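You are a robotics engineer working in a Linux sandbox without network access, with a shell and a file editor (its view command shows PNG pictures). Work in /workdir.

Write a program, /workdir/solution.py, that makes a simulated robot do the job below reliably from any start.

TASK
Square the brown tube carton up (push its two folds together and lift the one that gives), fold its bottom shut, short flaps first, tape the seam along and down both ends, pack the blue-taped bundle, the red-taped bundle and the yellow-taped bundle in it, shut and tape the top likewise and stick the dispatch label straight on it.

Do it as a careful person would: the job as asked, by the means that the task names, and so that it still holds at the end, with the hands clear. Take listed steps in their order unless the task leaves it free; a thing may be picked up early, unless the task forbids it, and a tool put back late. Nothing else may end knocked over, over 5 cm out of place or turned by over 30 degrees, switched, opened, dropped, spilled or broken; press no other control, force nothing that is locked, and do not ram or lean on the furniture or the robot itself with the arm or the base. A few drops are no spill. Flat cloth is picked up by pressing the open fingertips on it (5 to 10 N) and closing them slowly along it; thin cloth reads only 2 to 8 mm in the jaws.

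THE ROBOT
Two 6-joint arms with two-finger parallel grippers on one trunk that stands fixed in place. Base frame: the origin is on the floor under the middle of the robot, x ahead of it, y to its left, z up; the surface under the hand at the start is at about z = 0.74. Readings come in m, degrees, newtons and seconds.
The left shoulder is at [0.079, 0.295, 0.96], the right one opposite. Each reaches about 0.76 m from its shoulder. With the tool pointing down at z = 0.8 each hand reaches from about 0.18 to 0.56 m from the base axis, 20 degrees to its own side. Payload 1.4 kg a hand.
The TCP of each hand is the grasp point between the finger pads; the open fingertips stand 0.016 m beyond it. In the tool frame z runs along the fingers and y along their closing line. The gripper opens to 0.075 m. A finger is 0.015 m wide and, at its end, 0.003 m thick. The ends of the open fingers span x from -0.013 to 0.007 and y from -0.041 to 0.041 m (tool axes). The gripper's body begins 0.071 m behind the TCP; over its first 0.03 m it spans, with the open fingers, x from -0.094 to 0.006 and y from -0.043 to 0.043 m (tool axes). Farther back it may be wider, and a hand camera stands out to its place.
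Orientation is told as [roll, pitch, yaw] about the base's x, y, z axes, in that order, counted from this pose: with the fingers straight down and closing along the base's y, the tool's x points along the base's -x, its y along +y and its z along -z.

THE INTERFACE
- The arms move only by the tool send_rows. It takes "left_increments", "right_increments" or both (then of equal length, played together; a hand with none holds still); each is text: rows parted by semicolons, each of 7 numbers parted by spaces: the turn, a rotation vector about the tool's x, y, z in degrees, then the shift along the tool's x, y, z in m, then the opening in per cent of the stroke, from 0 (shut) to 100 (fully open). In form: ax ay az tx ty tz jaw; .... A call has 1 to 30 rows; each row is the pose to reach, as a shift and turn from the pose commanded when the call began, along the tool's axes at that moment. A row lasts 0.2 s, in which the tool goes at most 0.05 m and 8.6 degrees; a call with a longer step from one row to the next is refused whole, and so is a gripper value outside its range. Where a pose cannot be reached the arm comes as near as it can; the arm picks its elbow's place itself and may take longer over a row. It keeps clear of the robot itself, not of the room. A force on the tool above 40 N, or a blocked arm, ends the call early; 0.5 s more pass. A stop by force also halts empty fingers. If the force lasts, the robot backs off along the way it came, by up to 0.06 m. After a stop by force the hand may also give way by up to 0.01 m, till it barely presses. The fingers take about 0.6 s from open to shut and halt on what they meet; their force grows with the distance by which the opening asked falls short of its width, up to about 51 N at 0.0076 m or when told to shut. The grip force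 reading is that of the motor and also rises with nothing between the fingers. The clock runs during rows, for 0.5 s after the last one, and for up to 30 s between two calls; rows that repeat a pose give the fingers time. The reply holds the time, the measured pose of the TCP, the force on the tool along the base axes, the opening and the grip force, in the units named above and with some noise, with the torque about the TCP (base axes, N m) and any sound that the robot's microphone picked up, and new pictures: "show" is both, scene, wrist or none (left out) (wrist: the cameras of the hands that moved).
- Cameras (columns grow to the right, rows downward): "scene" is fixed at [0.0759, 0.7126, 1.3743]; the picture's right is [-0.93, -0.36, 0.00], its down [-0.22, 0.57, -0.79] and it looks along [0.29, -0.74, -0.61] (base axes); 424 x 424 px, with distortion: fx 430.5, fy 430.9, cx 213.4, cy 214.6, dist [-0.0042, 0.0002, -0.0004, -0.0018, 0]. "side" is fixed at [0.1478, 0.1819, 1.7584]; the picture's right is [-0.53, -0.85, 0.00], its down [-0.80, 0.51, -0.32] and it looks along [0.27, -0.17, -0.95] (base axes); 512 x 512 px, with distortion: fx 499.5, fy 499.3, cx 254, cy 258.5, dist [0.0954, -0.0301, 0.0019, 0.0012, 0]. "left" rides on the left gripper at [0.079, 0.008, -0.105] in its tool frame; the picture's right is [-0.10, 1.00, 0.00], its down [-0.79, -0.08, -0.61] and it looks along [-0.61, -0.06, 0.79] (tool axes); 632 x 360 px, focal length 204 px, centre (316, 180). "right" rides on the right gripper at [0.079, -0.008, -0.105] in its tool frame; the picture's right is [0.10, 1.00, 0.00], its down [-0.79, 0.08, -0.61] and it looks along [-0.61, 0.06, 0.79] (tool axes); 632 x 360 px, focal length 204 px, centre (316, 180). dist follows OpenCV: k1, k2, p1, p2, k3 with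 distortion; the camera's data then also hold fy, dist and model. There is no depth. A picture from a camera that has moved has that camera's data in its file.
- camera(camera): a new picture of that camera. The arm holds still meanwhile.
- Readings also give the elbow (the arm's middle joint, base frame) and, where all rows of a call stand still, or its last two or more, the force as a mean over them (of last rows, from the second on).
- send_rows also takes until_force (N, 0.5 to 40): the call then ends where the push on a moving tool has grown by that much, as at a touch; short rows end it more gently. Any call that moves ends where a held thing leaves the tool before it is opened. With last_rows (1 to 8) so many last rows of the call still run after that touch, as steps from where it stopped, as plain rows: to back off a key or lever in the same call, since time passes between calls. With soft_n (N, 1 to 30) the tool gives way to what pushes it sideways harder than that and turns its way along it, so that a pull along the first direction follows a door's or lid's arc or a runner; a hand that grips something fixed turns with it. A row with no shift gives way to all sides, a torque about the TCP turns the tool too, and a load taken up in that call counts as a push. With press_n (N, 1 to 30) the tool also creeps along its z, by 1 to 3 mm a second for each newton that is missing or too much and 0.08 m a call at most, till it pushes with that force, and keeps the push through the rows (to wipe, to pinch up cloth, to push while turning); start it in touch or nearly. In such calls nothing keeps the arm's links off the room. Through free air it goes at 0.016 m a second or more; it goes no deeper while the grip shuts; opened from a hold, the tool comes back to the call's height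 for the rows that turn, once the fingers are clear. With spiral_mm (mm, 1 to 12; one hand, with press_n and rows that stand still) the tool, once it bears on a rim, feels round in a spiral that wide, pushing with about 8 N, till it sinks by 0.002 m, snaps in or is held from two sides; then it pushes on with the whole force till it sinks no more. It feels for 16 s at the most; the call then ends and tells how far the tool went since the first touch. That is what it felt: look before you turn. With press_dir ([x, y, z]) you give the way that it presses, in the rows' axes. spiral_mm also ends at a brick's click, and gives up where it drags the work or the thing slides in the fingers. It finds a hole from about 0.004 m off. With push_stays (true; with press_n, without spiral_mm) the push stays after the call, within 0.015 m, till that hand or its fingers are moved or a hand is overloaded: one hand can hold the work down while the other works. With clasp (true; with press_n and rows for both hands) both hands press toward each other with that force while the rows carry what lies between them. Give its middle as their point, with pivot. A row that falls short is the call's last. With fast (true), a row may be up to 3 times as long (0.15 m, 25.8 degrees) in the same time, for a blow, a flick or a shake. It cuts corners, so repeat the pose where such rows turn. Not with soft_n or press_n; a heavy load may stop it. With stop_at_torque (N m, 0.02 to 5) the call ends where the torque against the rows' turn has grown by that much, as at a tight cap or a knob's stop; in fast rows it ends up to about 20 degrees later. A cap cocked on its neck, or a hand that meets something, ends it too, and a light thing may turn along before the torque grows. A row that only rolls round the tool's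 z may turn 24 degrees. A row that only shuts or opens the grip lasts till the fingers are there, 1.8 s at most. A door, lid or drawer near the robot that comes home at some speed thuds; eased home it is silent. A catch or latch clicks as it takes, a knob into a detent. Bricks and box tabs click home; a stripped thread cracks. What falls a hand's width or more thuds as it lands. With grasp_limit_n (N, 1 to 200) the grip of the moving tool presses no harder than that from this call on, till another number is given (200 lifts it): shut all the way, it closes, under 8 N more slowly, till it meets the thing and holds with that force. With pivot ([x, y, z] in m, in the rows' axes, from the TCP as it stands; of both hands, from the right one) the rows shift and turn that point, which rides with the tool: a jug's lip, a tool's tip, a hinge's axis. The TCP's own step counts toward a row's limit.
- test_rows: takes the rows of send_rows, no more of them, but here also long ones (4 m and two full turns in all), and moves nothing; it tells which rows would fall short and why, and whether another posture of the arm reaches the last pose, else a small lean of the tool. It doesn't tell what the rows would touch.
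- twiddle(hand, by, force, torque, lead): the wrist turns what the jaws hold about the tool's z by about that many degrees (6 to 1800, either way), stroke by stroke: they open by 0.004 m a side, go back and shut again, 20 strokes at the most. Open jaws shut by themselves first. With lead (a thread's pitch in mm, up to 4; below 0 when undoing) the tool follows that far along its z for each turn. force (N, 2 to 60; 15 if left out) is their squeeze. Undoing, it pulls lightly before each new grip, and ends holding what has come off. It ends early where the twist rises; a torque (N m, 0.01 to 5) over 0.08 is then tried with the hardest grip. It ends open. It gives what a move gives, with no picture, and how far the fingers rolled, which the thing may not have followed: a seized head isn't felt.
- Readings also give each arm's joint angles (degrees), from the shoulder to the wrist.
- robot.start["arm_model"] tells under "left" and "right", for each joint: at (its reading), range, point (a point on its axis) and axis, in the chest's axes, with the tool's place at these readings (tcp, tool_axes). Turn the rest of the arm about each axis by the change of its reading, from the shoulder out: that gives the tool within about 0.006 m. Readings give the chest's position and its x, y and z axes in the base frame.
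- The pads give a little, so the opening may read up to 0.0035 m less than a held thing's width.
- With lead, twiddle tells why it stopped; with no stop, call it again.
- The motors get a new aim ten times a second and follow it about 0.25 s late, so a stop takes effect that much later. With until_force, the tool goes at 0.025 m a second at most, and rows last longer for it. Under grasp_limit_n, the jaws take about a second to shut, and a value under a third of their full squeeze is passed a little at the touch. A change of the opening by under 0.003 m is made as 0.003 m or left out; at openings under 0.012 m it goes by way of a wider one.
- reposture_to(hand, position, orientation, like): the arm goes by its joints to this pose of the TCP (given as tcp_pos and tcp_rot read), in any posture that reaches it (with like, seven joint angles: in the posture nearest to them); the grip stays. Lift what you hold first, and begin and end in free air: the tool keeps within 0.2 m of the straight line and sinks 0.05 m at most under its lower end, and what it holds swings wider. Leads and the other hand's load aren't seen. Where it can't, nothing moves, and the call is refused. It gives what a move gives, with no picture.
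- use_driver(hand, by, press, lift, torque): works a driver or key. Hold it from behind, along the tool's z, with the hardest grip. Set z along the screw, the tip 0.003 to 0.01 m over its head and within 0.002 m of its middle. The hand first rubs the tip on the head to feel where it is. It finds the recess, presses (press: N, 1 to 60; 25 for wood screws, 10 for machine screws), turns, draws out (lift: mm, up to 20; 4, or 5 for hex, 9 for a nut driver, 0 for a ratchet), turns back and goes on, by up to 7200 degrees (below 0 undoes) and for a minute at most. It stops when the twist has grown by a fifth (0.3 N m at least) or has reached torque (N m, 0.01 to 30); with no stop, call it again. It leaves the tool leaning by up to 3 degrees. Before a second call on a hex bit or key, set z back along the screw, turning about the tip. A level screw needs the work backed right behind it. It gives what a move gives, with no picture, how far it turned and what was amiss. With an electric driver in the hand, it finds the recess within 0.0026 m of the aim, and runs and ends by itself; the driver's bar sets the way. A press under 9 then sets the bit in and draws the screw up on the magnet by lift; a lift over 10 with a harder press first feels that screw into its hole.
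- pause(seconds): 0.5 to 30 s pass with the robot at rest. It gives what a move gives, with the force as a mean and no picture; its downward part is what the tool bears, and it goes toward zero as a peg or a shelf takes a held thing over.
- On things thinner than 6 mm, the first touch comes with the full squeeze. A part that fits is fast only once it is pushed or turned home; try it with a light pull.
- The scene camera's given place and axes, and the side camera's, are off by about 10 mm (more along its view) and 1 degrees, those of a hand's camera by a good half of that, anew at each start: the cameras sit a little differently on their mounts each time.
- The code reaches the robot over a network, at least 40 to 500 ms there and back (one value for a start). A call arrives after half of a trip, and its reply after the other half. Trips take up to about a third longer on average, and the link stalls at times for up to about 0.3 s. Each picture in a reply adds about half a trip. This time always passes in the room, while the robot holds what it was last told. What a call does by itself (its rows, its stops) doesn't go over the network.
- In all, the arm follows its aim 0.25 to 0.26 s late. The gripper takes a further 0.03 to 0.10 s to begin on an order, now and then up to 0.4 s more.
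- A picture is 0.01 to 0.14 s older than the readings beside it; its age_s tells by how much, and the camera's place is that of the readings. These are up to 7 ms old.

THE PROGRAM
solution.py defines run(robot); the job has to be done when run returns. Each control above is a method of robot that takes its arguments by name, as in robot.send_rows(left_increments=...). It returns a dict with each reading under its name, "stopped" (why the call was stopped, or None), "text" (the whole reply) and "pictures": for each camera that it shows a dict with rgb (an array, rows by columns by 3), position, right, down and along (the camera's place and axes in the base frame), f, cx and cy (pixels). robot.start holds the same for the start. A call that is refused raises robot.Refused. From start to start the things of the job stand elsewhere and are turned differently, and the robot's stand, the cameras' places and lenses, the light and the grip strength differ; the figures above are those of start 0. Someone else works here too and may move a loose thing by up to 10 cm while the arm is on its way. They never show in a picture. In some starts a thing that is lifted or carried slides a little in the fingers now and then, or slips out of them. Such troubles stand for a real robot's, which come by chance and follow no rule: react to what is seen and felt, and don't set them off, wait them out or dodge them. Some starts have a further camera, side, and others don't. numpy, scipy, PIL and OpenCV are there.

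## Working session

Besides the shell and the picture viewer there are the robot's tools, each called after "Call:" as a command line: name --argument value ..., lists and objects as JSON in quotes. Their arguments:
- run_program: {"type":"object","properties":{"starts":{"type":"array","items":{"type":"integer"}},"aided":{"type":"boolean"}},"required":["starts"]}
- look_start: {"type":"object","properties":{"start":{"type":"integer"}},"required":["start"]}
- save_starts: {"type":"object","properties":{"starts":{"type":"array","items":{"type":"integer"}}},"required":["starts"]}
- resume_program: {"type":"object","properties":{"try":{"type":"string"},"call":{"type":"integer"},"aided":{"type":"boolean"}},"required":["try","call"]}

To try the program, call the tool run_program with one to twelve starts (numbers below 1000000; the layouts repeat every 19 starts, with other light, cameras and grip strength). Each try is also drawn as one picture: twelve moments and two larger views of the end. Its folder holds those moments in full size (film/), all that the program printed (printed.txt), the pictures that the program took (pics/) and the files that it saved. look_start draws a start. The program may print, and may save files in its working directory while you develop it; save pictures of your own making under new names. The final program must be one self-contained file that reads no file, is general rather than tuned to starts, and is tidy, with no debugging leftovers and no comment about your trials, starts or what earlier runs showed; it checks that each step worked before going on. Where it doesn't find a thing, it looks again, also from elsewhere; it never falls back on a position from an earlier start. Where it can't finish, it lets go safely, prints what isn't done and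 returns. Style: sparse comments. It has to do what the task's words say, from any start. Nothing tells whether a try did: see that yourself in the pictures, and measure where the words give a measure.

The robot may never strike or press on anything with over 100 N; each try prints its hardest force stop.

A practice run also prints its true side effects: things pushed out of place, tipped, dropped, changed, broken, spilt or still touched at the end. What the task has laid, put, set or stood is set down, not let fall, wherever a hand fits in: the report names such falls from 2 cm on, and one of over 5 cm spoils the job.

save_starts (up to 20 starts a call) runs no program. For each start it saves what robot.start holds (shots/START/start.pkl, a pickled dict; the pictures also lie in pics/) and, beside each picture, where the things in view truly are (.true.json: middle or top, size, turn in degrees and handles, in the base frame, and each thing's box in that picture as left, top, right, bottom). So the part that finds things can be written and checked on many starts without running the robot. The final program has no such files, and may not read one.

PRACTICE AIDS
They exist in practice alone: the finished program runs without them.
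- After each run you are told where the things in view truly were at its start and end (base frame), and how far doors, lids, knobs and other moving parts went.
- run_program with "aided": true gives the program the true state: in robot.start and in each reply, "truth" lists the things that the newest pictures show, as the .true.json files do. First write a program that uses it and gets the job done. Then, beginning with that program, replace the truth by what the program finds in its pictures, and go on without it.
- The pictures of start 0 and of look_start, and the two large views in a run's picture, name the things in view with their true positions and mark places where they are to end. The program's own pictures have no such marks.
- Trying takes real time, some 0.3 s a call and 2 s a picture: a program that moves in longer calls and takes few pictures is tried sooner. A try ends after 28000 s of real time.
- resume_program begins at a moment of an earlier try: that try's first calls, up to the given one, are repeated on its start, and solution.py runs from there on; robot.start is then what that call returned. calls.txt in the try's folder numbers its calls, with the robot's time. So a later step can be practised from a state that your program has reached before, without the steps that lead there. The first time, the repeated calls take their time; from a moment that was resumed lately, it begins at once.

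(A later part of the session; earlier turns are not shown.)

View /workdir/v/a.png

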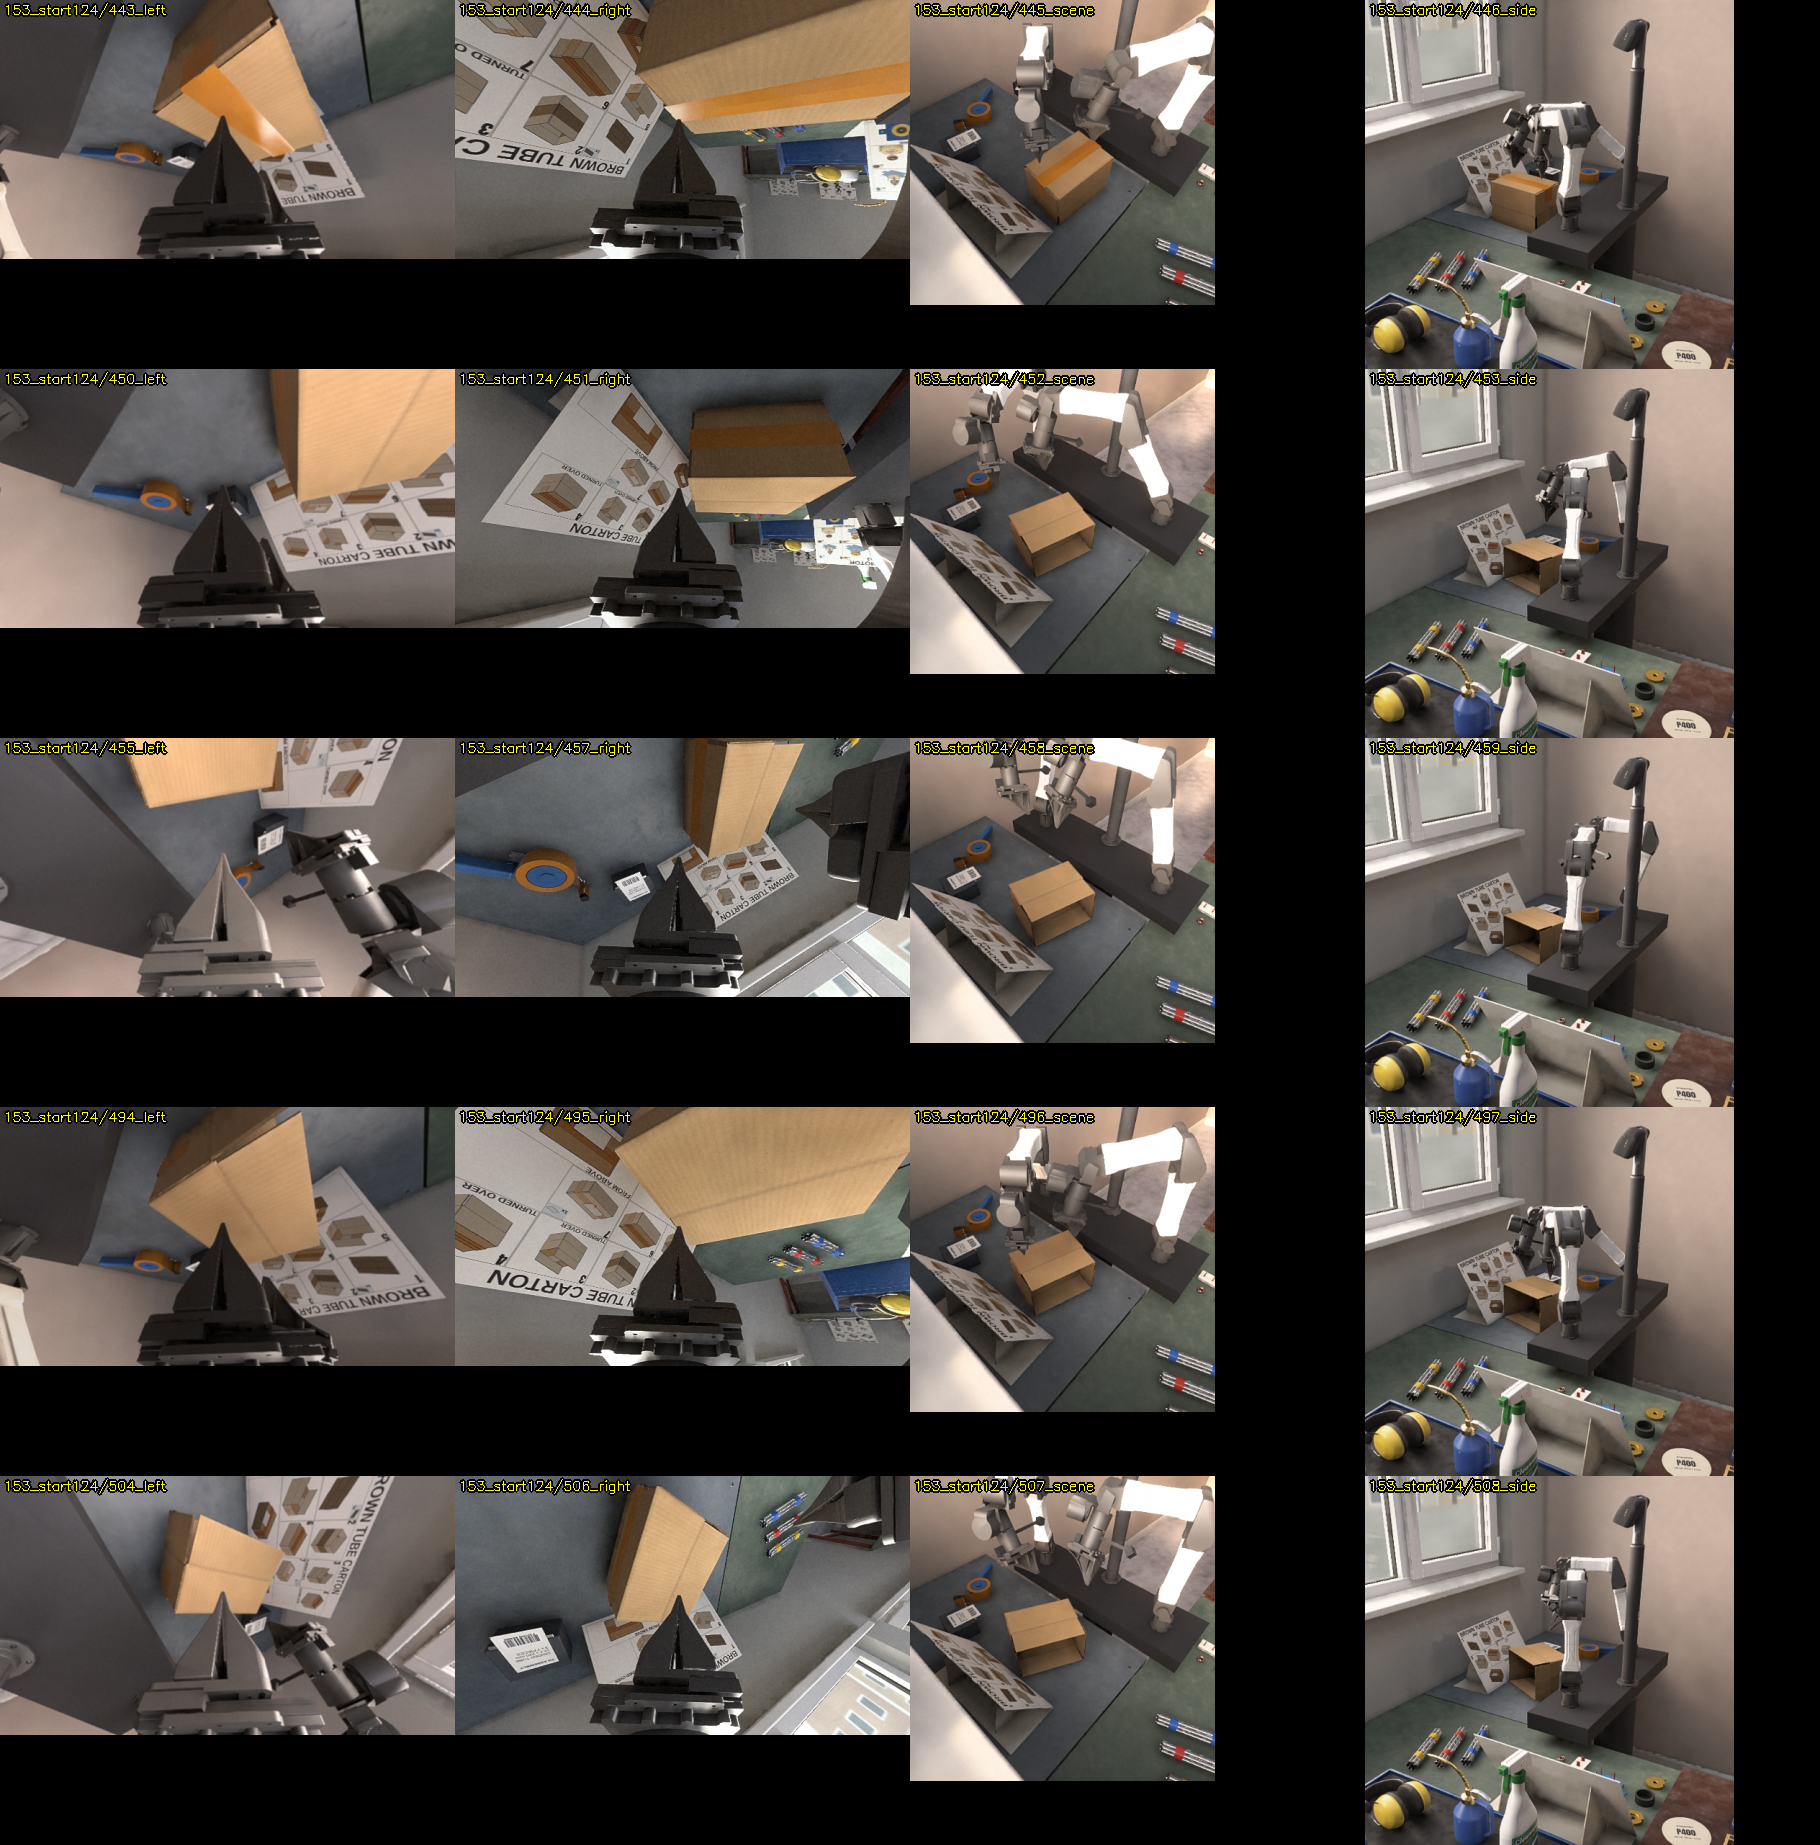

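```bash
cd /workdir && sed -n 1,250p src/80_closing.py
```

```text
# ---------------------------------------------------------------- folding the flaps

FOLDING_SPOTS = dict(x=(0.28, 0.39, 0.58), y=(-0.2, 0.02, 0.25), yaw=(65, 97, 125))
TAPING_SPOTS = dict(x=(0.28, 0.44, 0.62), y=(-0.32, -0.04, 0.25), yaw=(100, 145, 185))


class Folding(Opening):
    @plan(swing=(-20, 0, 20), lean=(66, 72, 76), along=(-0.02, 0, 0.02))
    def creasing(self, carton, k, c):
        hand, R = "left" if k else "right", carton.wall(k).R @ aim(c.swing, c.lean)

        def edge(angle):
            return with_point(EDGE, carton.flap(k, angle) @ vec(0, c.along, FLAP - 0.002), R)

        arm = self.stance(hand, edge(column(0, 0, 40, 80)).moved(z=column(0.04, 0, 0, 0)))
        ease = least(self.ease(arm), 10 + self.ease(arm, avoid=[*carton.walls(), carton.leaf(1), carton.leaf(3)]))
        return SimpleNamespace(ease=ease, hand=hand, edge=edge, ready={hand: (edge(carton.flaps[k]).moved(z=0.04), 0)})

    def crease(self, k):
        """From across the carton, the fingers' sloping edge bears down on a short flap, which slides inward along it."""
        m = self.prepare(self.creasing, k)
        hand, first = m.hand, self.carton.flaps[k]
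        angles = np.linspace(first, 82, 9)
        down = m.edge(angles)
        self.move(0.1, **{hand: m.edge(first).moved(z=0.008)})
        self.move(0.05, **{hand: pushing(hand, down, np.interp(angles - first, (0, 10, 35), (3, 5, 7))[:, None] * down.R[:, 0], EDGE)})
        jammed = norm(self.felt(hand, EDGE)) > 11
        self.move(0.1, **{hand: [m.edge(vec(65, 45, 25)), m.edge(10).moved(z=0.04)]})
        if jammed:
            self.leaning = {1: -3, 3: -3}
            raise Trouble("a short flap has caught on a long one")
        self.bend(**{OTHER[hand]: 52})
        self.review([hand], *self.guesses())

    def bend(self, **angles):
        self.place(self.carton.but(flaps=[angles.get(name, angle) for name, angle in zip(SIDES, self.carton.flaps)]))

    # ------------------------------------------------------------ the long flaps, pinched

    def pinching(self, carton, k, hand, c, last):
        side, first = 1 if (k == 3) == (hand == "left") else -1, carton.flaps[k]
        astride = np.clip((SPAN[k] + 0.012 - c.along - 0.045 * sin(c.lean)) / 0.008, 0, 1)
        rise = astride * np.maximum(0, 0.037 - 0.045 * cos(c.lean))

        def grip(angle, at=carton.at, off=0.0):
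            """Right off, the fingers are past the flap's end or else over its edge."""
            return pinch(carton.but(at=at).flap(k, angle), side * c.along, 0.058 + off * rise, -side, c.lean).along(z=-0.045 * off)

        arm = self.stance(hand, grip(first + column(0, 0, 0.5, 1) * (last - first), off=column(1, 0, 0, 0)), 20)
        ease = self.ease(arm, avoid=[carton.leaf(4 - k)], touch=[*carton.walls(), carton.leaf(0), carton.leaf(2)])
        return SimpleNamespace(ease=ease, k=k, hand=hand, grip=grip, ready={hand: (grip(first, off=1), 40)})

    def roll(self, m, angles, down):
        self.move(0.05, 20, **{m.hand: pushing(m.hand, m.grip(vec(*angles), self.carton.at), -np.reshape(down, (-1, 1)) * UP)})
        if not 0.001 < self.width(m.hand) < 0.008:
            raise Trouble("the flap is not in the fingers")

    def nip(self, m):
        self.move(0.06, **{m.hand: m.grip(self.carton.flaps[m.k])})
        self.grip(m.hand, 0)
        self.roll(m, [self.carton.flaps[m.k]], 0)

    def leave(self, m, angle):
        self.move(0.05, 20, **{m.hand: m.grip(angle, self.carton.at)})
        self.grip(m.hand, 30)
        self.move(0.08, **{m.hand: m.grip(angle, self.carton.at, 1)})
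        self.bend(**{SIDES[m.k]: angle})
        self.review([m.hand], *self.guesses())

    @plan(lean=(40, 74, 95), along=(0.07, 0.088, 0.1), swing=(-8, 0, 18), last=(56, 75, 75))
    def trapping(self, carton, c):
        def across(angle, lean, out=0.0):
            return with_point(LENS, carton.flap(2, angle).moved(z=CARD) @ vec(0.002 + out, -0.015, 0.058), carton.frame.R @ aim(c.swing, lean))

        m = self.pinching(carton, 3, "left", c, c.last)
        m.across, m.away = across, across(90, 46).moved(*np.moveaxis(toward(carton.at, column(0, -0.05), column(0.015, 0.03), column(0.03, 0.1)), -1, 0))
        right = self.stance("right", across(column(40, 70, 100, 100), column(72, 78, 40, 40), column(0.035, 0, 0, 0)))
        m.ease = least(m.ease, 8 + self.ease(self.stance("left", m.grip(column(0, 0, 0, 40))), right), self.ease(self.stance("right", m.away)))
        m.ready["right"] = (across(carton.flaps[2] - 8, 72, 0.03), 0)
        return m

    def trap(self):
        """The right hand holds both short flaps down, with its tip and its camera, while the left rolls the far flap over them."""
        m = self.prepare(self.trapping)
        self.nip(m)
        angles, leans, forces = np.array([(40, 72, 0), (55, 75, 3), (70, 78, 4), (85, 78, 4), (90, 62, 4), (95, 46, 5), (100, 40, 5)], float).T
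        self.move(0.05, 20, right=pushing("right", m.across(angles, leans), -forces[:, None] * self.carton.flap(2, angles).R[..., 0], LENS))
        self.roll(m, np.linspace(self.carton.flaps[3], 40, 5), 7)
        self.move(0.1, right=m.away)
        self.roll(m, (*np.linspace(48, m.c.last, 4), m.c.last, 50, 42), (7, 8, 9, 9, 9, 5, 2.5))
        self.bend(left=86, right=86)
        self.leave(m, 32)

    @plan(lean=(20, 74, 95), along=(0.04, 0.088, 0.1), last=(56, 68, 68))
    def rolling(self, carton, k, hand, c):
        return self.pinching(carton, k, hand, c, c.last)

    def roll_in(self, k, hand):
        m = self.prepare(self.rolling, k, hand)
        self.nip(m)
        self.roll(m, (*np.linspace(self.carton.flaps[k], m.c.last, 8), m.c.last, 50, 40), (6, 8, *[9] * 7, 5, 2))
        self.leave(m, 30)

    @plan(lean=(-10, 45, 85), along=(-0.02, 0.05, 0.09))
    def spreading(self, carton, k, hand, c):
        m = self.pinching(carton, k, hand, c, -30)
        arm = self.stance(hand, m.grip(carton.flaps[k], off=column(1, 0.5, 0)), 40)
        m.ease = least(m.ease, self.ease(arm, avoid=[carton.leaf(0), carton.leaf(2)]))
        return m

    def spread(self, k, hand):
        """Bends a long flap outward, out of the short flaps' way."""
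        m = self.prepare(self.spreading, k, hand)
        self.leaning[k] += 5
        self.nip(m)
        self.roll(m, (0, -10, -20, -30, -30, -15), (3, 5, 7, 7, 7, 3))
        self.leave(m, -5)

    @plan(lean=(10, 74, 95), along=(0.03, 0.088, 0.1))
    def hauling(self, carton, k, hand, goal, c):
        angle = 48 * (carton.flaps[k] > 15)
        m, on_way = self.pinching(carton, k, hand, c, angle), carton.but(at=carton.at.blend(goal, column(0.25, 0.5, 0.75, 1)))
        arms = self.stance(hand, m.grip(angle, on_way.at)), self.stance(hand, m.grip(carton.flaps[k], goal, column(0, 1)), 30)
        m.ease, m.angle = least(m.ease, *map(self.ease, arms), self.room(on_way.bulk(0.06)), 2 * self.support(on_way.bulk()) + 90), angle
        return m

    def haul(self, k, hand, goal):
        """Takes the carton along by a flap; an open tube would be drawn askew, so it is carried."""
        m = self.prepare(self.hauling, k, hand, goal)
        lifted = not m.angle and not self.carton.sealed
        self.nip(m)
        for _ in range(3):
            at = self.carton.at
            far, turned = at.gap(goal)
            if far < 0.008 and turned < 2.5:
                break
            pull = 5.0 * self.carton.sealed * unit(goal.p - at.p) * min(1.0, far / 0.01) + (1.0 if lifted else -2.5) * UP
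            on_way = m.grip(m.angle, at.blend(goal, np.linspace(0, 1, 9))).moved(z=0.015 * lifted)
            self.move(0.06, 20, **{hand: pushing(hand, on_way, pull)})
            self.place(self.carton.but(at=goal))
            self.roll(m, [m.angle], 0 if lifted else 2.5)
            grip, tool, angle = goal.inv() @ m.grip(m.angle, goal), self.tool(hand), self.carton.flaps[k]
            yaw = (tool @ grip.inv()).yaw
            self.place(self.carton.but(at=spot(*(tool.p - rz(yaw) @ grip.p)[:2], yaw)))
            self.bend(**{SIDES[k]: m.angle})
            if not self.inspect([hand], 1.5):
                raise Trouble("the carton has not followed")
            self.bend(**{SIDES[k]: angle})
        self.leave(m, self.carton.flaps[k])

    def stands_well(self, uses, enough=5, **ranges):
        """Tells whether the open carton's spot suits these uses; if not, hauls it to a better one."""
        eases = {(k, hand): self.best(self.hauling, self.carton, k, hand, self.carton.at).ease for k in (3, 1) for hand in HANDS}
        k, hand = (3, "left") if eases[3, "left"] > 5 else max(eases, key=eases.get)
        return self.well_placed(uses, enough, self.hauling, self.haul, k, hand, **ranges)

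    @plan(along=(-0.06, 0, 0.06, 2), left_swing=(-88, 45, 88, 1), right_swing=(-88, 45, 88, 1), left_lean=(15, 40, 70), right_lean=(15, 40, 70))
    def flattening(self, carton, c):
        def tip(hand, share, out=0.0):
            k, along, R = (3, c.along, aim(180 + c.left_swing, c.left_lean)) if hand == "left" else (1, -c.along, aim(180 + c.right_swing, c.right_lean))
            flap = carton.flap(k, carton.flaps[k] + share * (90 - carton.flaps[k]))
            return with_point(TIP, flap @ vec(0.005 + out, along, 0.052), carton.wall(k).R @ R), -flap.R[..., 0]

        arms = [self.stance(hand, tip(hand, column(0, 0, 1), column(0.025, 0, 0))[0]) for hand in HANDS]
        return SimpleNamespace(ease=self.ease(*arms, touch=carton.boxes()), tip=tip, ready={hand: (tip(hand, 0, 0.025)[0], 0) for hand in HANDS})

    def flatten(self):
        """Pressed right down from both sides at once, the long flaps spring back less far."""
        m = self.prepare(self.flattening)
        shares, forces = column(0, 0.2, 0.4, 0.6, 0.8, 1, 1, 1, 0.7, 0.45, 0.3), column(0, 2.5, 5, 7, 8, 10, 13, 13, 5, 1.5, 0)
        paths = {hand: m.tip(hand, shares) for hand in HANDS}
        self.move(0.05, **{hand: [pushing(hand, pose, forces[..., None] * inward), m.tip(hand, 0.3, 0.035)[0]] for hand, (pose, inward) in paths.items()})
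        self.bend(near=50, far=50)
        self.review(HANDS, *self.guesses())

    def folding_uses(self, carton):
        creased = carton.but(at=carton.at.turned(rz(0 if carton.sealed else -5)), flaps=CREASED)
        return [(self.creasing, carton, 2), (self.creasing, carton, 0), (self.trapping, creased)]


# ---------------------------------------------------------------- taping

NOSE = ROLLER + GUN_MIDDLE * UP
GUN_UPRIGHT = np.array([[-1.0, 0, 0], [0, 0, 1], [0, 1, 0]])

# Where the roller's axis is when it touches an end wall or the top, and how far down the ends it goes.
END, TOP, LOWEST = LENGTH / 2 + CARD + 0.012, CARD / 2 + 0.012, -0.058

# The roller's way: place along the seam, height, the gun's tilt, and the push along and down. It rounds the edges lightly.
ONTO_THE_END = [(-END - 0.015, LOWEST, 75, 0, 0), (-END, LOWEST, 75, 1, 0), (-END, LOWEST, 75, 5.2, 0), (-END, -0.033, 75, 5.2, 0)]
OFF_THE_END = [(-END, -0.033, 75, 1, 0), (-END - 0.015, -0.033, 75, 0, 0)]
UP_THE_END = [(-END, -0.015, 75, 5.2, 0)]
ABOVE_THE_TOP = [(-END, -0.014, 75, 1, 0), (-END, 0.009, 75, 0, 0), (-0.128, TOP + 0.004, 75, 0, 0), (-0.114, TOP + 0.004, 74, 0, 0)]
ONTO_THE_TOP = [(-0.11, TOP, 73, 0, 1), (-0.105, TOP, 73, 0, 7.5), (-0.065, TOP, 72, 0, 7.5), (-0.025, TOP, 70, 0, 7.5)]
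ALONG_THE_TOP = [(0.02, TOP, 60, 0, 7.5), (0.06, TOP, 48, 0, 7.5), (0.095, TOP, 38, 0, 7.5)]
OVER_THE_EDGE = [(0.109, TOP, 35, 0, 7), (0.109, TOP, 35, 0, 1), (0.133, TOP + 0.002, 32, 0, 0), (END + 0.008, 0.004, 30, 0, 0), (END + 0.008, -0.012, 30, 0, 0)]
ROUND_THE_EDGE = [(END, -0.012, 30, -1, 0), (END, -0.014, 30, -5.7, 0), (END, -0.026, 30, -5.7, 0)]
DOWN_THE_END = [(END, LOWEST, 30, -5.7, 0)]
CUTTING = [(END, LOWEST, tilt, -5, 0) for tilt in (44, 52, 58, 64)]

# The joints' friction sets the roller this far aside where it turns toward the top or the last end.
DRIFT = 0.0045

# The tape runs this far beside the reckoned line. After a strip that did not take, lines fanning out to either side are tried.
OFF_SEAM, FANNING = -0.005, (0, -0.0035, 0.0035)

# The left fingers gather the long flaps: their height, their push and their opening. They brace a share of their push against the roller's.
GATHERING = [(0.062, 0, 100), (0.045, 6, 100), (0.035, 9, 75), (0.025, 11, 58), (0.015, 11, 45), (0.008, 11, 35)]
BRACE = 0.13
GUN_SPOTS = dict(x=(0.22, 0.75), y=(-0.65, 0.0), yaw=(-60, 150))
GUN_LEANS = (-18, -9, 0, 10)


def gun_grip(backward, lean, along=-0.061):
    return Pose(vec(along, -0.017, GUN_MIDDLE - 0.006), aim(180 * backward, lean))


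class Taping(Folding):
    def gun_room(self, carton, at):
        boxes = GUN.boxes(at)
        clear = [8 + 1000 * carton.bulk(FLAP).distance(box.points((3, 2, 1))).min(-1) for box in boxes]
        return least(*clear, *[self.room(box, [GUN.name]) for box in boxes], self.support(Box(at, (-0.03, -0.04, 0), (0.09, 0.05, 0))))

    @plan(along=(-0.14, -0.075, -0.07, 8), lean=(-10, 10, 50))
    def turning(self, at, goal, c):
        grip, on_way = gun_grip(False, c.lean, c.along), at.blend(goal, column(0, 0, 0.33, 0.66, 1, 1))
        arm = self.stance("right", on_way.moved(z=column(0.05, 0, 0, 0, 0, 0.05)) @ grip, GUN.jaw)
        ease = least(self.ease(arm, avoid=self.boxes["carton"], without=[GUN.name]) + 5, self.gun_room(self.carton, at.blend(goal, column(0.33, 0.66, 1))),
                     2 * self.stance("right", at @ grip, GUN.jaw).gap(Box(at, (-0.02, -0.043, 0), (0.09, 0.064, 0.056))) - 6)
        return SimpleNamespace(ease=ease, grip=grip, ready={"right": ((at @ grip).moved(z=0.05), GUN.jaw)})

    @plan(lean=(GUN_LEANS[0], 0, GUN_LEANS[-1]))
    def wielding(self, at, later, c):
        grip = gun_grip(True, c.lean)
        arm = self.stance("right", at.moved(z=column(0.08, 0)) @ grip, GUN.jaw)
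        ease = least(self.ease(arm, avoid=self.boxes["carton"], without=[GUN.name]), np.interp(c.lean, GUN_LEANS, later))
        return SimpleNamespace(ease=ease, grip=grip, ready={"right": ((at @ grip).moved(z=0.06), GUN.jaw)})

    def turn_gun(self, goal):
        """Draws the gun along the table by its handle."""
        grip = self.grasp(GUN, self.turning, goal).grip
        at = self.at[GUN.name]
        self.hold("right", grip, GUN.balls, GUN.weight / 3)
        self.move(0.05, 20, right=at.blend(goal, np.linspace(0, 1, 5)) @ grip)
        self.hold("right")
        self.exact(0.003, right=goal @ grip)
        self.lay(GUN, goal)
```

```bash
cd /workdir && sed -n 250,465p src/80_closing.py
```

```text
    def gun_spot(self, uses, yaw):
        wished = (*self.at[GUN.name].p[:2], yaw)
        return self.best_spot(uses, **{name: (low, wish, high) for (name, (low, high)), wish in zip(GUN_SPOTS.items(), wished)})

    def bring_gun(self, goal):
        """Where one draw will not do, it takes two."""
        at = self.at[GUN.name]
        direct = self.best(self.turning, at, goal).ease
        if direct < 0:
            halfway, ease = self.gun_spot(lambda via: [(self.turning, at, via), (self.turning, via, goal)], at.yaw)
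            if ease > direct + 3:
                self.turn_gun(halfway)
        self.turn_gun(goal)

    def take_gun(self):
        """Taping needs the hand the other way round on the handle than the gun's place allows, so it is turned first."""
        at, later = self.at[GUN.name], [self.best(self.taping, self.carton, lean=lean).ease for lean in GUN_LEANS]
        ease = self.best(self.wielding, at, later).ease
        if ease < min(6, max(later) - 4):
            goal, better = self.gun_spot(lambda goal: [(self.turning, at, goal), (self.wielding, goal, later)], 65)
            if better < 0:
                goal, better = self.gun_spot(lambda goal: [(self.turning, goal, goal), (self.wielding, goal, later)], 65)
            if max(ease, better) < 0 and not self.cramped:
                self.cramped = True
                raise Trouble("the carton leaves no room for the gun")
            if better > ease + 4:
                self.bring_gun(goal)
        self.lift(GUN, self.wielding, later)

    @plan(lean=(-12, 0, 12), astride_at=(0.05, 0.06, 0.085), astride_swing=(-25, 0, 25), astride_lean=(30, 40, 72),
          aside_at=(-0.05, 0.01, 0.04), aside_off=(0.02, 0.02, 0.045), aside_swing=(-25, 30, 85), aside_lean=(15, 35, 72))
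    def taping(self, carton, c):
        frame, grip = carton.frame, self.grips.get(GUN.name) or gun_grip(True, c.lean)
        usual = self.grips.get(GUN.name) or gun_grip(True, np.mean(c.lean))
        held = np.column_stack([usual.inv() @ GUN.balls[:, :3], GUN.balls[:, 3]])

        def gun(x, z, tilt, y=0.0):
            return frame @ with_point(NOSE, vec(x, y, np.maximum(z, LOWEST + 0.006 * carton.sealed)), ry(-np.asarray(tilt)) @ GUN_UPRIGHT) @ grip

        def astride(z):
            off_middle = FLAP * (sin(carton.flaps[3]) - sin(carton.flaps[1])) / 2 * np.clip(z / 0.045, 0, 1)
            return frame @ with_point(TIP, vec(c.astride_at, off_middle, z), aim(180 + c.astride_swing, c.astride_lean))

        def aside(z, out=0.0):
            return frame @ with_point(TIP, vec(c.aside_at, -np.maximum(c.aside_off, out), z), aim(90 + c.aside_swing, c.aside_lean))

        def orders_apart(holding, way, slant):
            x, z, tilt, along, down = [column(*values) for values in zip(*way)]
            right = strained("right", solve("right", gun(x, z, tilt))[0], toward(carton.at, along, 0, -down), usual.inv() @ NOSE)
            left = Stance("left", strained("left", solve("left", holding)[0], column(8, 16)[..., None, None] * toward(carton.at, slant, 0, -1)), 35)
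            return *Stance("right", right, 29).apart(left), *left.gap(TRUNK[0])

        early = self.stance("right", gun(column(-0.175, -END, -0.122, -0.03), column(0, LOWEST, TOP, TOP), column(75, 75, 72, 70)), 29, held)
        late = self.stance("right", gun(column(-0.03, 0.04, 0.1, END + 0.008, END, END, END + 0.035), column(TOP, TOP, TOP, 0.004, LOWEST, LOWEST, -0.05),
                                        column(70, 55, 35, 30, 30, 57, 57)), 29, held)
        ease = least(self.ease(early, self.stance("left", astride(column(0.09, 0.005, 0.005, 0.03)), 50)),
                     self.ease(late, self.stance("left", aside(column(0.04, 0.04, 0, 0, 0, 0, 0), column(0.085, 0.085, 0, 0, 0, 0, 0)))),
                     *orders_apart(astride(0.005), ONTO_THE_END[-1:] + ONTO_THE_TOP[-1:], 0),
                     *orders_apart(aside(0), OVER_THE_EDGE[:2] + ROUND_THE_EDGE[1:2] + DOWN_THE_END + CUTTING[1:2], BRACE))
        return SimpleNamespace(ease=ease, gun=gun, astride=astride, aside=aside, roller=grip.inv() @ NOSE,
                               ready={"right": (gun(-0.175, 0, 75), 0), "left": (astride(0.09), 100)})

    @plan(x=(0.3, 0.55, 0.75, 0), y=(-0.55, -0.25, 0.0, 0), yaw=(30, 65, 100, 0), **taping.ranges)
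    def cramped_taping(self, carton, c):
        """Taping, together with a spot beside the carton from which to take the gun up."""
        at = spot(c.x, c.y, c.yaw)
        arm = self.stance("right", at.moved(z=column(0.08, 0)) @ gun_grip(True, c.lean), GUN.jaw)
        return SimpleNamespace(ease=least(self.taping(carton, c).ease, self.ease(arm, avoid=carton.boxes(), without=[GUN.name]), self.gun_room(carton, at)))

    def pressed(self, m, way):
        x, z, tilt, along, down = np.array(way, float).T
        y = np.where(np.hypot(along, down) > 2, *self.trim[::-1]) - self.off_seam
        return pushing("right", m.gun(x, z, tilt, y), toward(self.carton.at, self.firmness * along, 0, -down), m.roller)

    def draw(self, m, way, speed=0.035):
        """Leads the roller along a way, steering out its sideways error. Gives the sounds: tape rips as it is laid, and snaps when cut or torn.

        An uncut strip would drag the carton along, so a stop does not end the way."""
        self.sounds = []
        for k, step in enumerate(way):
            hold = norm(self.felt("left"))
            try:
                self.move(speed, 15, right=self.pressed(m, [step]))
            except Trouble:
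                self.stops += 1
                if self.stops > 4 or not self.holds(GUN):
                    raise
                self.settle(*HANDS)
                if hold > 3:
                    self.bear_down("left", max(3, 0.8 * hold), self.pressed(m, way[k:]))
                continue
            error = (self.carton.frame.inv() @ self.tool("right") @ m.roller)[1] + self.off_seam
            self.trim[int(np.hypot(*step[3:]) > 2)] -= np.clip(0.6 * error, -0.006, 0.006)
        return self.sounds

    def follow(self, m, axis, touched):
        """Takes the carton to be where the roller touches it: it may have slid or tilted, and the reckoning is a little off."""
        error = (self.carton.frame.inv() @ self.tool("right") @ m.roller)[axis] - touched
        self.place(self.carton.but(at=self.carton.at.along(*np.clip(error, (-0.025, 0, -0.012), (0.05, 0, 0.012)) * np.eye(3)[axis])))
        return self.suited(self.taping, self.carton, m.c)

    def straddle(self, step, *given, **paths):
        """A step of the left hand is tried twice: the flaps may slip out from between its fingers, which stops a move but does no harm."""
        try:
            step(*given, **paths)
        except Trouble:
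            self.settle(*HANDS)
            step(*given, **paths)

    def tape(self):
        """The left hand holds the long flaps down, then the carton, while the right draws the gun up, along and down."""
        self.take_gun()
        self.lay_tape()

    def start_strip(self, m):
        """The tape takes only where the roller is well in line with the seam."""
        usual = self.off_seam
        for self.off_seam in (usual, usual + 0.009, usual - 0.009):
            sounds = self.draw(m, ONTO_THE_END[:2]) + self.draw(m, ONTO_THE_END[2:], 0.022)
            if "rip" in sounds:
                return sounds
            self.draw(m, OFF_THE_END)
        self.firmness = min(1.3, self.firmness + 0.1)
        raise Trouble("the tape does not take")

    def lay_tape(self):
        m, hold = self.prepare(self.taping), 14 if self.carton.sealed else 20
        self.check_grip(GUN)
        m = self.suited(self.taping, self.carton, m.c)
        fan = FANNING[self.strips % len(FANNING)]
        self.off_seam, self.trim, self.stops = OFF_SEAM + fan, np.zeros(2), 0
        for z, down, jaw in GATHERING if min(self.carton.flaps[1::2]) < 78 else [(0.012, 0, 35), (0.003, 5, 35)]:
            self.straddle(self.move, 0.05, jaw={"left": jaw}, left=pushing("left", m.astride(z), -down * UP))
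        self.bear_down("left", hold, self.pressed(m, ONTO_THE_END), toward(self.carton.at, -BRACE))
        if (self.carton.frame.inv() @ self.tool("left") @ TIP)[2] > 0.011:
            raise Trouble("the long flaps are not down")
        foot, up = self.start_strip(m), self.draw(m, UP_THE_END, 0.02)
        m = self.follow(m, 0, -END)
        top = self.draw(m, ABOVE_THE_TOP[:1])
        m = self.follow(m, 0, -END)
        self.straddle(self.bear_down, "left", 12, self.pressed(m, ABOVE_THE_TOP + ONTO_THE_TOP))
        top += self.draw(m, ABOVE_THE_TOP[1:])
        self.trim -= DRIFT
        top += self.draw(m, ONTO_THE_TOP)
        self.straddle(self.move, 0.1, left=[m.astride(0.01), m.astride(0.035).along(z=-0.012)])
        self.straddle(self.move, 0.15, jaw={"left": 0}, left=m.aside(0.04, 0.085))
        self.place(self.carton.but(flaps=SHUT))
        if not self.carton.sealed:
            self.inspect(["left"])
        self.off_seam += fan
        top += self.draw(self.suited(self.taping, self.carton, m.c), ONTO_THE_TOP[-1:] + ALONG_THE_TOP)
        m = self.follow(m, 2, TOP)
        self.straddle(self.move, 0.1, left=[m.aside(0.025), m.aside(0.008), pushing("left", m.aside(0.002), -4 * UP)])
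        self.straddle(self.bear_down, "left", hold, self.pressed(m, OVER_THE_EDGE + ROUND_THE_EDGE + DOWN_THE_END + CUTTING), toward(self.carton.at, BRACE))
        top += self.draw(m, OVER_THE_EDGE)
        self.trim[0] -= DRIFT
        down, tail = self.draw(m, ROUND_THE_EDGE, 0.03), self.draw(m, DOWN_THE_END, 0.02)
        cut = any("snap" in self.draw(m, [step]) for step in CUTTING)
        self.draw(m, [(END, LOWEST, 52, 0, 0), (END + 0.035, LOWEST + 0.01, 57, 0, 0)])
        self.move(0.2, left=[m.aside(0.005), m.aside(0.05)])
        self.place(self.carton.but(at=spot(*self.carton.at.p[:2], self.carton.at.yaw)))
        laid = [part.count("rip") >= pieces for part, pieces in ((foot + up, 2), (top, 8), (down + tail, 2))]
        self.strip_whole = cut and all(laid) and "snap" not in up + top + down
        self.rest("left")
        self.lay(GUN, self.at[GUN.name])
        self.review(["left"], *self.guesses())
        if not self.taped():
            self.firmness, self.strips = min(1.3, self.firmness + 0.1), self.strips + 1
            raise Trouble("the tape does not run along the seam and down both ends")

    def taped(self):
        return self.strip_whole and min(self.carton.flaps) > 78

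    def shut(self):
        left, near, right, far = self.carton.flaps
        if min(left, right) < 70:
            k = 2 if right < 25 else 0 if left < 25 else None
            leaning = [n for n, allowed in self.leaning.items() if self.carton.flaps[n] > allowed]
            if k is not None and leaning and max(near, far) < 25:
                hand = max(HANDS, key=lambda hand: self.best(self.spreading, self.carton, leaning[0], hand).ease)
                if self.stands_well(lambda carton: [(self.spreading, carton, leaning[0], hand)], 0, **FOLDING_SPOTS):
                    self.spread(leaning[0], hand)
            elif k is not None and far < 15:
                if self.stands_well(lambda carton: [(self.creasing, carton, k)], 0, **FOLDING_SPOTS):
                    self.crease(k)
            elif self.stands_well(lambda carton: [(self.trapping, carton)], 2, **FOLDING_SPOTS):
                self.trap()
        elif min(near, far) < 15:
            k = 1 if near < far else 3
            hand = max(HANDS, key=lambda hand: self.best(self.rolling, self.carton, k, hand).ease)
            if self.stands_well(lambda carton: [(self.rolling, carton, k, hand)], 2, **FOLDING_SPOTS):
                self.roll_in(k, hand)
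        elif self.stands_well(lambda carton: [(self.cramped_taping if self.cramped else self.taping, carton), (self.flattening, carton)], 5, **TAPING_SPOTS):
            self.flatten() if sin(near) + sin(far) < 1.38 else self.tape()

    def folding_spot(self, lying, hand, *more):
        def uses(at):
            upright = Carton(at, 90, OPEN, lying.sealed)
            return [*self.folding_uses(upright), (self.standing, lying, hand, at), *[(method, upright) for method in more]]

        return self.best_spot(uses, **FOLDING_SPOTS)

    def raise_up(self, *more):
        if self.carton.corner < 68:
            return self.open_up()
        hand = "right" if self.best(self.grasping, self.carton, "right").ease > 5 else max(HANDS, key=lambda hand: self.best(self.grasping, self.carton, hand).ease)
        self.stand(hand, self.folding_spot(self.carton, hand, *more)[0])

    def stand_up(self, *more):
        self.persist(lambda: not isinstance(self.carton, Lying), lambda: self.raise_up(*more))

    def close(self):
        self.strips, self.strip_whole, self.cramped, self.firmness = 0, False, False, 1.1 if self.carton.sealed else 1.0
        self.leaning = dict.fromkeys((1, 3), 6.5 if self.carton.sealed else 3.4)
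        self.persist(self.taped, self.shut, 8)
```

```bash
cd /workdir && sed -n 85,270p src/90_packing.py; cat dev/runner.py | head -60
```

```text
        return self.carton.bulk().distance(self.at[bundle.name].p[None] + 0.03 * UP) < -0.01

    def shows_inside(self, bundle):
        points = self.carton.at @ vec(*np.meshgrid(np.arange(-0.1, 0.1, 0.005), np.arange(-0.075, 0.076, 0.005)), 0.035)
        return (evidence(self.shoot("left"), bundle.in_shade, points) > 0.3).sum() > 6

    def confirm_packed(self, bundle):
        if not self.shows_inside(bundle):
            self.peer("left", self.carton.at.p, slope=(70, 85, 89), distance=(0.26, 0.32, 0.45), avoid=self.wary(0.03))
            if not self.shows_inside(bundle):
                self.look_for(bundle)
        if not self.lies_inside(bundle):
            raise Trouble("the %s is not in the carton" % bundle.name)
        self.boxes.pop(bundle.name, None)
        self.packed.append(bundle.name)

    def advance_packing(self, bundle, slot):
        if self.lies_inside(bundle):
            self.confirm_packed(bundle)
        elif self.stands_well(lambda carton: [(self.packing, carton)], 3, **FOLDING_SPOTS):
            self.put_in(bundle, slot)

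    def pack(self):
        self.packed = []
        for slot, bundle in enumerate(BUNDLES):
            self.persist(lambda: bundle.name in self.packed, lambda: self.advance_packing(bundle, slot))


# ---------------------------------------------------------------- labelling

LABEL_BALLS = np.array([(x, y, LABEL_HEIGHT - 0.008 - 0.35 * (x + 0.045), 0.016) for x in (-0.02, 0.01, 0.04) for y in (-0.024, 0, 0.024)])
NIPPED = vec(0.012 - LABEL_HALF[0], 0, 0)


class Labelling(Packing):
    @plan(swing=(-35, 0, 35, 8), lean=(55, 70, 80), camera=EITHER, end=EITHER, along=(-0.04, 0, 0.04, 8), pad_yaw=(-180, 0, 180, 0), pad_lean=(5, 35, 65))
    def labelling(self, carton, hand, c):
        place = carton.frame @ Pose(vec(c.along, 0.038, CARD / 2), rz(90 + 90 * sign(c.end)))

        def grip(lean, ahead=0.0, up=0.0):
            return with_point(TIP, NIPPED + vec(ahead, 0, up), ry(90 - lean) @ aim(c.swing, 90, 90 * sign(c.camera)))

        def taken(back=0.0, up=0.0):
            return self.at[LABEL.name] @ grip(c.lean, -back, LABEL_HEIGHT + up)

        def laid(ahead, up, slid=Pose()):
            return place @ slid.inv() @ grip(c.lean - 5, ahead - 0.005, up)

        def pad(up):
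            return place @ with_point(TIP, vec(0.025, 0, up), aim(c.pad_yaw, c.pad_lean))

        taking = self.stance(hand, taken(column(0.035, 0, 0.04), column(0.01, 0, 0.07)), 35)
        laying = self.stance(hand, laid(column(0.02, 0, -0.04), column(0.09, 0.006, 0.025)))
        ease = least(self.ease(taking, avoid=[carton.bulk()], without=[LABEL.name]), 10 + laying.gap(carton.bulk(), FINGERS),
                     self.ease(laying, self.stance(OTHER[hand], pad(column(0.11, 0, 0)), 30)))
        return SimpleNamespace(ease=ease, grip=grip, taken=taken, laid=laid, pad=pad, place=place, ready={hand: (taken(0.035, 0.01), 35)})

    def label_shows(self, views, at):
        """The fit of a label that lies flat at about this pose, or None."""
        fit = adjust(lambda v: LABEL.shapes(at @ spot(*v, z=-LABEL_HEIGHT)), (0, 0, 0), (0.01, 0.01, 5), views, (20, 10, 5, 3))
        return fit if fit.share > 0.5 and fit.matched > 20 else None

    def label_in_hand(self, hand, flat):
        """How the drooping label is shifted and turned in the fingers."""
        def sheet(v):
            at = flat @ spot(*v[:3], z=0) @ Pose(NIPPED, ry(v[3]) @ rx(v[4]))
            edges = [at @ vec(x, vec(-1, 1) * LABEL_HALF[1], -v[5] * x * x) for x in np.linspace(-0.012, 0.102, 4)]
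            return [("white", [np.vstack(pair) for pair in zip(edges, edges[1:])])]

        other = OTHER[hand]
        self.peer(other, flat.p, slope=(45, 70, 89), distance=(0.17, 0.22, 0.4), avoid=self.wary(0.03))
        fit = adjust(sheet, (0, 0, 0, 0, 0, 1), (0.004, 0.004, 5, 8, 6, 1), self.views_of_load(hand, other, *self.fixed), (20, 10, 5, 3))
        return spot(*fit.values[:3], z=0) if fit.share > 0.6 and fit.matched > 20 else Pose()

    def take_label(self, hand, m):
        self.stand_by(m)
        if not self.check(LABEL, hand):
            return False
        at = self.at[LABEL.name]
        seen = adjust(lambda v: LABEL.shapes(at @ spot(*v)), np.zeros(4), (0.02, 0.02, 4, 0.02), self.shoot(hand), (14, 8, 4, 3))
        if seen.share > 0.5 and norm(seen.values[:2]) < 0.02:
            self.at[LABEL.name] = at @ spot(*seen.values)
        self.move(0.05, **{hand: m.taken(-self.deeper)})
        self.exact(**{hand: m.taken(-self.deeper, 0.011)})
        self.grip(hand, 0)
        if self.width(hand) > 0.002:
            self.grip(hand, 35)
            self.move(0.05, **{hand: m.ready[hand][0]})
            self.deeper = -0.004
            return False
        self.move(0.06, **{hand: m.taken(vec(0.01, 0.04, 0.05), vec(0.015, 0.07, 0.12))})
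        self.hold(hand, m.grip(m.c.lean, up=LABEL_HEIGHT), LABEL_BALLS)
        if self.label_shows(self.views_of_load(hand, hand, *self.fixed), self.at[LABEL.name].moved(z=LABEL_HEIGHT)):
            self.hold(hand)
            self.deeper = (self.deeper + 0.005) % 0.02
            return False
        self.label = "in hand"
        return True

    def lay_label(self, hand, m):
        """One hand lays the label down, far end first, and lets go of it once the other presses on it."""
        other = OTHER[hand]
        self.go(hand, m.laid(0.02, 0.09), 0.15)
        self.grip(other, 30)
        slid = self.label_in_hand(hand, self.tool(hand) @ m.grip(90).inv())
        self.go(other, m.pad(0.11))
        self.inspect(HANDS)
        m = self.suited(self.labelling, self.carton, hand, m.c)
        self.label = "laid"
        self.hold(hand)
        self.move(0.04, **{hand: m.laid(vec(0.02, 0.017, 0.012, 0.006, 0), vec(0.09, 0.06, 0.04, 0.02, 0.006), slid)})
        self.move(0.06, **{other: [m.pad(0.03), m.pad(0.004), pushing(other, m.pad(0), -5 * UP)]})
        self.grip(hand, 20)
        self.move(0.04, **{hand: m.laid(vec(-0.025, -0.04), vec(0.012, 0.025), slid)})
        self.move(0.06, **{other: [m.pad(0.003), m.pad(0.09)]})
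        self.rest(other, hand)

    def advance_label(self):
        carton = self.carton
        if self.label == "laid":
            return self.wipe(carton.frame @ self.label_place)
        if self.label == "on feeder":
            self.labeller = max(HANDS, key=lambda hand: self.best(self.labelling, carton, hand).ease)
        hand, m = self.labeller, self.best(self.labelling, carton, self.labeller, **self.label_grip)
        if self.label == "on feeder" and m.ease < 5:
            for hand in HANDS:
                goal, ease = self.best_spot(lambda at: [(self.labelling, carton.but(at=at), hand), (self.sliding, carton, at)],
                                            x=(0.3, carton.at.p[0], 0.6), y=(-0.3, carton.at.p[1], 0.25), yaw=(100, carton.at.yaw % 360, 200))
                if ease > m.ease + 5:
                    return self.slide(goal)
        if self.label == "in hand" or self.take_label(self.labeller, m):
            self.label_grip = {name: getattr(m.c, name) for name in ("swing", "lean", "camera")}
            self.label_place = carton.frame.inv() @ m.place
            self.lay_label(self.labeller, m)

    def stick(self):
        self.label, self.label_grip, self.deeper = "on feeder", {}, 0.0
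        self.persist(lambda: self.label == "rubbed down", self.advance_label, 8)
        place = self.carton.frame @ self.label_place
        self.rest("left")
        self.peer("right", place.p, slope=(50, 75, 89), avoid=self.wary(0.03))
        fit = self.label_shows(self.shoot("right", *self.fixed), place)
        if not fit or abs(fit.values[2]) > 8:
            raise Trouble("the label does not lie straight on the carton")

    @plan(turn=(-25, 0, 25), end=EITHER, lean=(-10, 15, 45), hold_at=(-0.1, 0, 0.1, 1), hold_yaw=(-180, 0, 180, 0), hold_lean=(10, 45, 65))
    def wiping(self, carton, hand, place, c):
        def pad(along, up):
            return place @ with_point(TIP, vec(along * sign(c.end), 0, up), aim(90 - 90 * sign(c.end) + c.turn, c.lean))

        def steady(up):
            return carton.frame @ with_point(TIP, vec(c.hold_at, -0.068, up), aim(c.hold_yaw, c.hold_lean))

        arms = self.stance(hand, pad(column(0.05, 0.05, -0.05), column(0.05, 0, 0)), 75), self.stance(OTHER[hand], steady(column(0.05, 0, 0)))
        return SimpleNamespace(ease=self.ease(*arms), pad=pad, steady=steady, ready={hand: (pad(0.045, 0.05), 25), OTHER[hand]: (steady(0.05), 0)})

    def wipe(self, place):
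        """One hand steadies the carton while the other rubs the label down."""
        hand = max(HANDS, key=lambda hand: self.best(self.wiping, self.carton, hand, place).ease)
        other, m = OTHER[hand], self.best(self.wiping, self.carton, hand, place)
        self.stand_by(m)
        self.move(0.08, **{other: [m.steady(0.006), pushing(other, m.steady(0.002), -5 * UP)]})
        self.bear_down(other, 10)
        for jaw in (25, 70):
            self.move(0.08, jaw={hand: jaw}, **{hand: [m.pad(0.048, 0.015), m.pad(0.048, 0.003)]})
            self.move(0.05, **{hand: [pushing(hand, m.pad(vec(0.048, -0.052), 0), -4 * UP), m.pad(-0.052, 0.015)]})
        self.move(0.08, **{hand: m.pad(0.045, 0.05), other: [m.steady(0.006), m.steady(0.05)]})
        self.label = "rubbed down"

    def gun_at_home(self):
        far, turned = self.at[GUN.name].gap(self.homes[GUN.name]) if GUN.name in self.homes else (0, 0)
        return far < 0.025 and turned < 12

    def finish(self):
        self.persist(self.gun_at_home, lambda: self.bring_gun(self.homes[GUN.name]))
        self.rest()

    def give_up(self):
        for step in (self.free_hands, self.finish):
            try:
                step()
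            except (Trouble, self.robot.Refused):
                pass
import traceback, os, re
def sp(P): return "(%.3f %.3f %.1f)" % (*P.p[:2], P.yaw)
def sc(c): return "%s%s c%.0f f%s" % (type(c).__name__[0], sp(c.at), c.corner, np.round(c.flaps).astype(int))
def tru(name):
    t = TRUTH.get(name); return "" if not t else "true(%.3f %.3f %.3f %.1f)" % (*t["centre"], t["yaw"])
BEFORE = {}
def changes():
    out = []
    for n, t in sorted(TRUTH.items()):
        if "now" in t and "back wall" not in n and "right wall" not in n: k, v = "".join(w[0] for w in n.split()[3:5]), np.array([t["now"]]); lim = 1.5
        elif "yaw" in t and "inside" not in n and "leaflet" not in n: k, v = n.split()[-1][:3] if "bundle" not in n else n[0], np.array([*np.multiply(t["centre"], 1000), 2 * t["yaw"]]); lim = 2
        else: continue
        if k not in BEFORE or np.abs(BEFORE[k] - v).max() > lim:
            BEFORE[k] = v; out.append(k + ("%.0f" % v[0] if len(v) == 1 else "(%.0f %.0f %.0f %.0f)" % (*v[:3], v[3] / 2)))
    return " ".join(out)
def overlay(name, views, shapes):
    ims = []
    for v in views:
        im = np.uint8(np.clip((v.raw * v.gain)[..., ::-1], 0, 255)).copy()
        for col, sol in shapes:
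            s = outline(v, sol)
            if len(s):
                for p in v.project(between(np.vstack(sol), s)): cv2.circle(im, tuple(np.round(p).astype(int)), 1, (0, 255, 0), -1)
        ims.append(cv2.resize(im, None, fx=360 / im.shape[0], fy=360 / im.shape[0]))
    cv2.imwrite(name + ".jpg", np.hstack(ims))
def instrument(job, robot):
    cls = type(job); last = {}
    def wrap_(name, before=None, after=None):
        f = getattr(cls, name)
        def g(self, *a, **k):
            if before: before(name, a, k)
            t = time.process_time()
            try: r = f(self, *a, **k)
            except Trouble as e:
                if not getattr(e, "seen", 0): log("%4d  TROUBLE in %s: %s" % (robot.n, name, str(e)[:60])); e.seen = 1
                raise
            if after: after(name, a, r, time.process_time() - t)
            return r
        setattr(cls, name, g)
    def checkpoint(name, a, k):
        log("%4d %s %s  t=%.0f" % (robot.n, name.upper(), " ".join(sp(x) if isinstance(x, Pose) else getattr(x, "name", str(x)[:20]) for x in a), robot.t))
        save("ck_%d.pkl" % robot.n, state_of(job))
    def shot(name, a, r, t): last.setdefault("v", []).extend(r)
    def fresh(name, a, k): last["v"] = []
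    def fitted(name, a, r, t): last["fit"] = r; last.setdefault("shares", []).append(float(round(r.share, 2)))
    def seen(name, a, r, t):
        log("%4d   %s %s %s share %s n %d %s" % (robot.n, name, r, sc(job.carton), last.pop("shares")[-8:], last["fit"].matched, tru("brown tube carton")))
        overlay("o_%04d" % robot.n, last["v"][-4:], job.carton.shapes()); save("v_%d.pkl" % robot.n, plain(last["v"]))
    def checked(name, a, r, t):
        n = {"label": "dispatch label", "tape gun": "blue tape gun"}.get(a[0].name, a[0].name.replace(" ", "-taped "))
        log("%4d   %s %s %s %s %s" % (robot.n, name, a[0].name, r, sp(job.at[a[0].name]), tru(n)))
        overlay("o_%04d" % robot.n, last["v"][-4:], a[0].shapes(job.at[a[0].name]))
    def gripped(name, a, r, t):
        th = a[0]; at = job.tool(th.hand) @ job.grips[th.name].inv(); n = {"tape gun": "blue tape gun"}.get(th.name, th.name.replace(" ", "-taped "))
        log("%4d   grip %s %s share %.2f n %d est %s %s tilt %s" % (robot.n, th.name, np.round(r.values * (1000, 1000, 1000, 1, 1, 1), 1), r.share, r.matched, np.round(at @ vec(0, 0, 0.029 if th is GUN else 0.0175), 3), tru(n), TRUTH.get(n, {}).get("tilt")))
        overlay("o_%04d" % robot.n, last["v"][-4:], th.shapes(at))
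    def result(name, a, r, t): log("%4d   %s %s" % (robot.n, name, sp(r) if isinstance(r, Pose) else (np.round(r.values, 3), round(r.share, 2)) if hasattr(r, "values") else r), tru("dispatch label") if "label" in name else "")
    adjust_ = adjust
    def adjusted(*a, **k): r = adjust_(*a, **k); last["fits"] = last.get("fits", [])[-4:] + [r]; return r
    globals()["adjust"] = adjusted; check_grip = cls.check_grip
```

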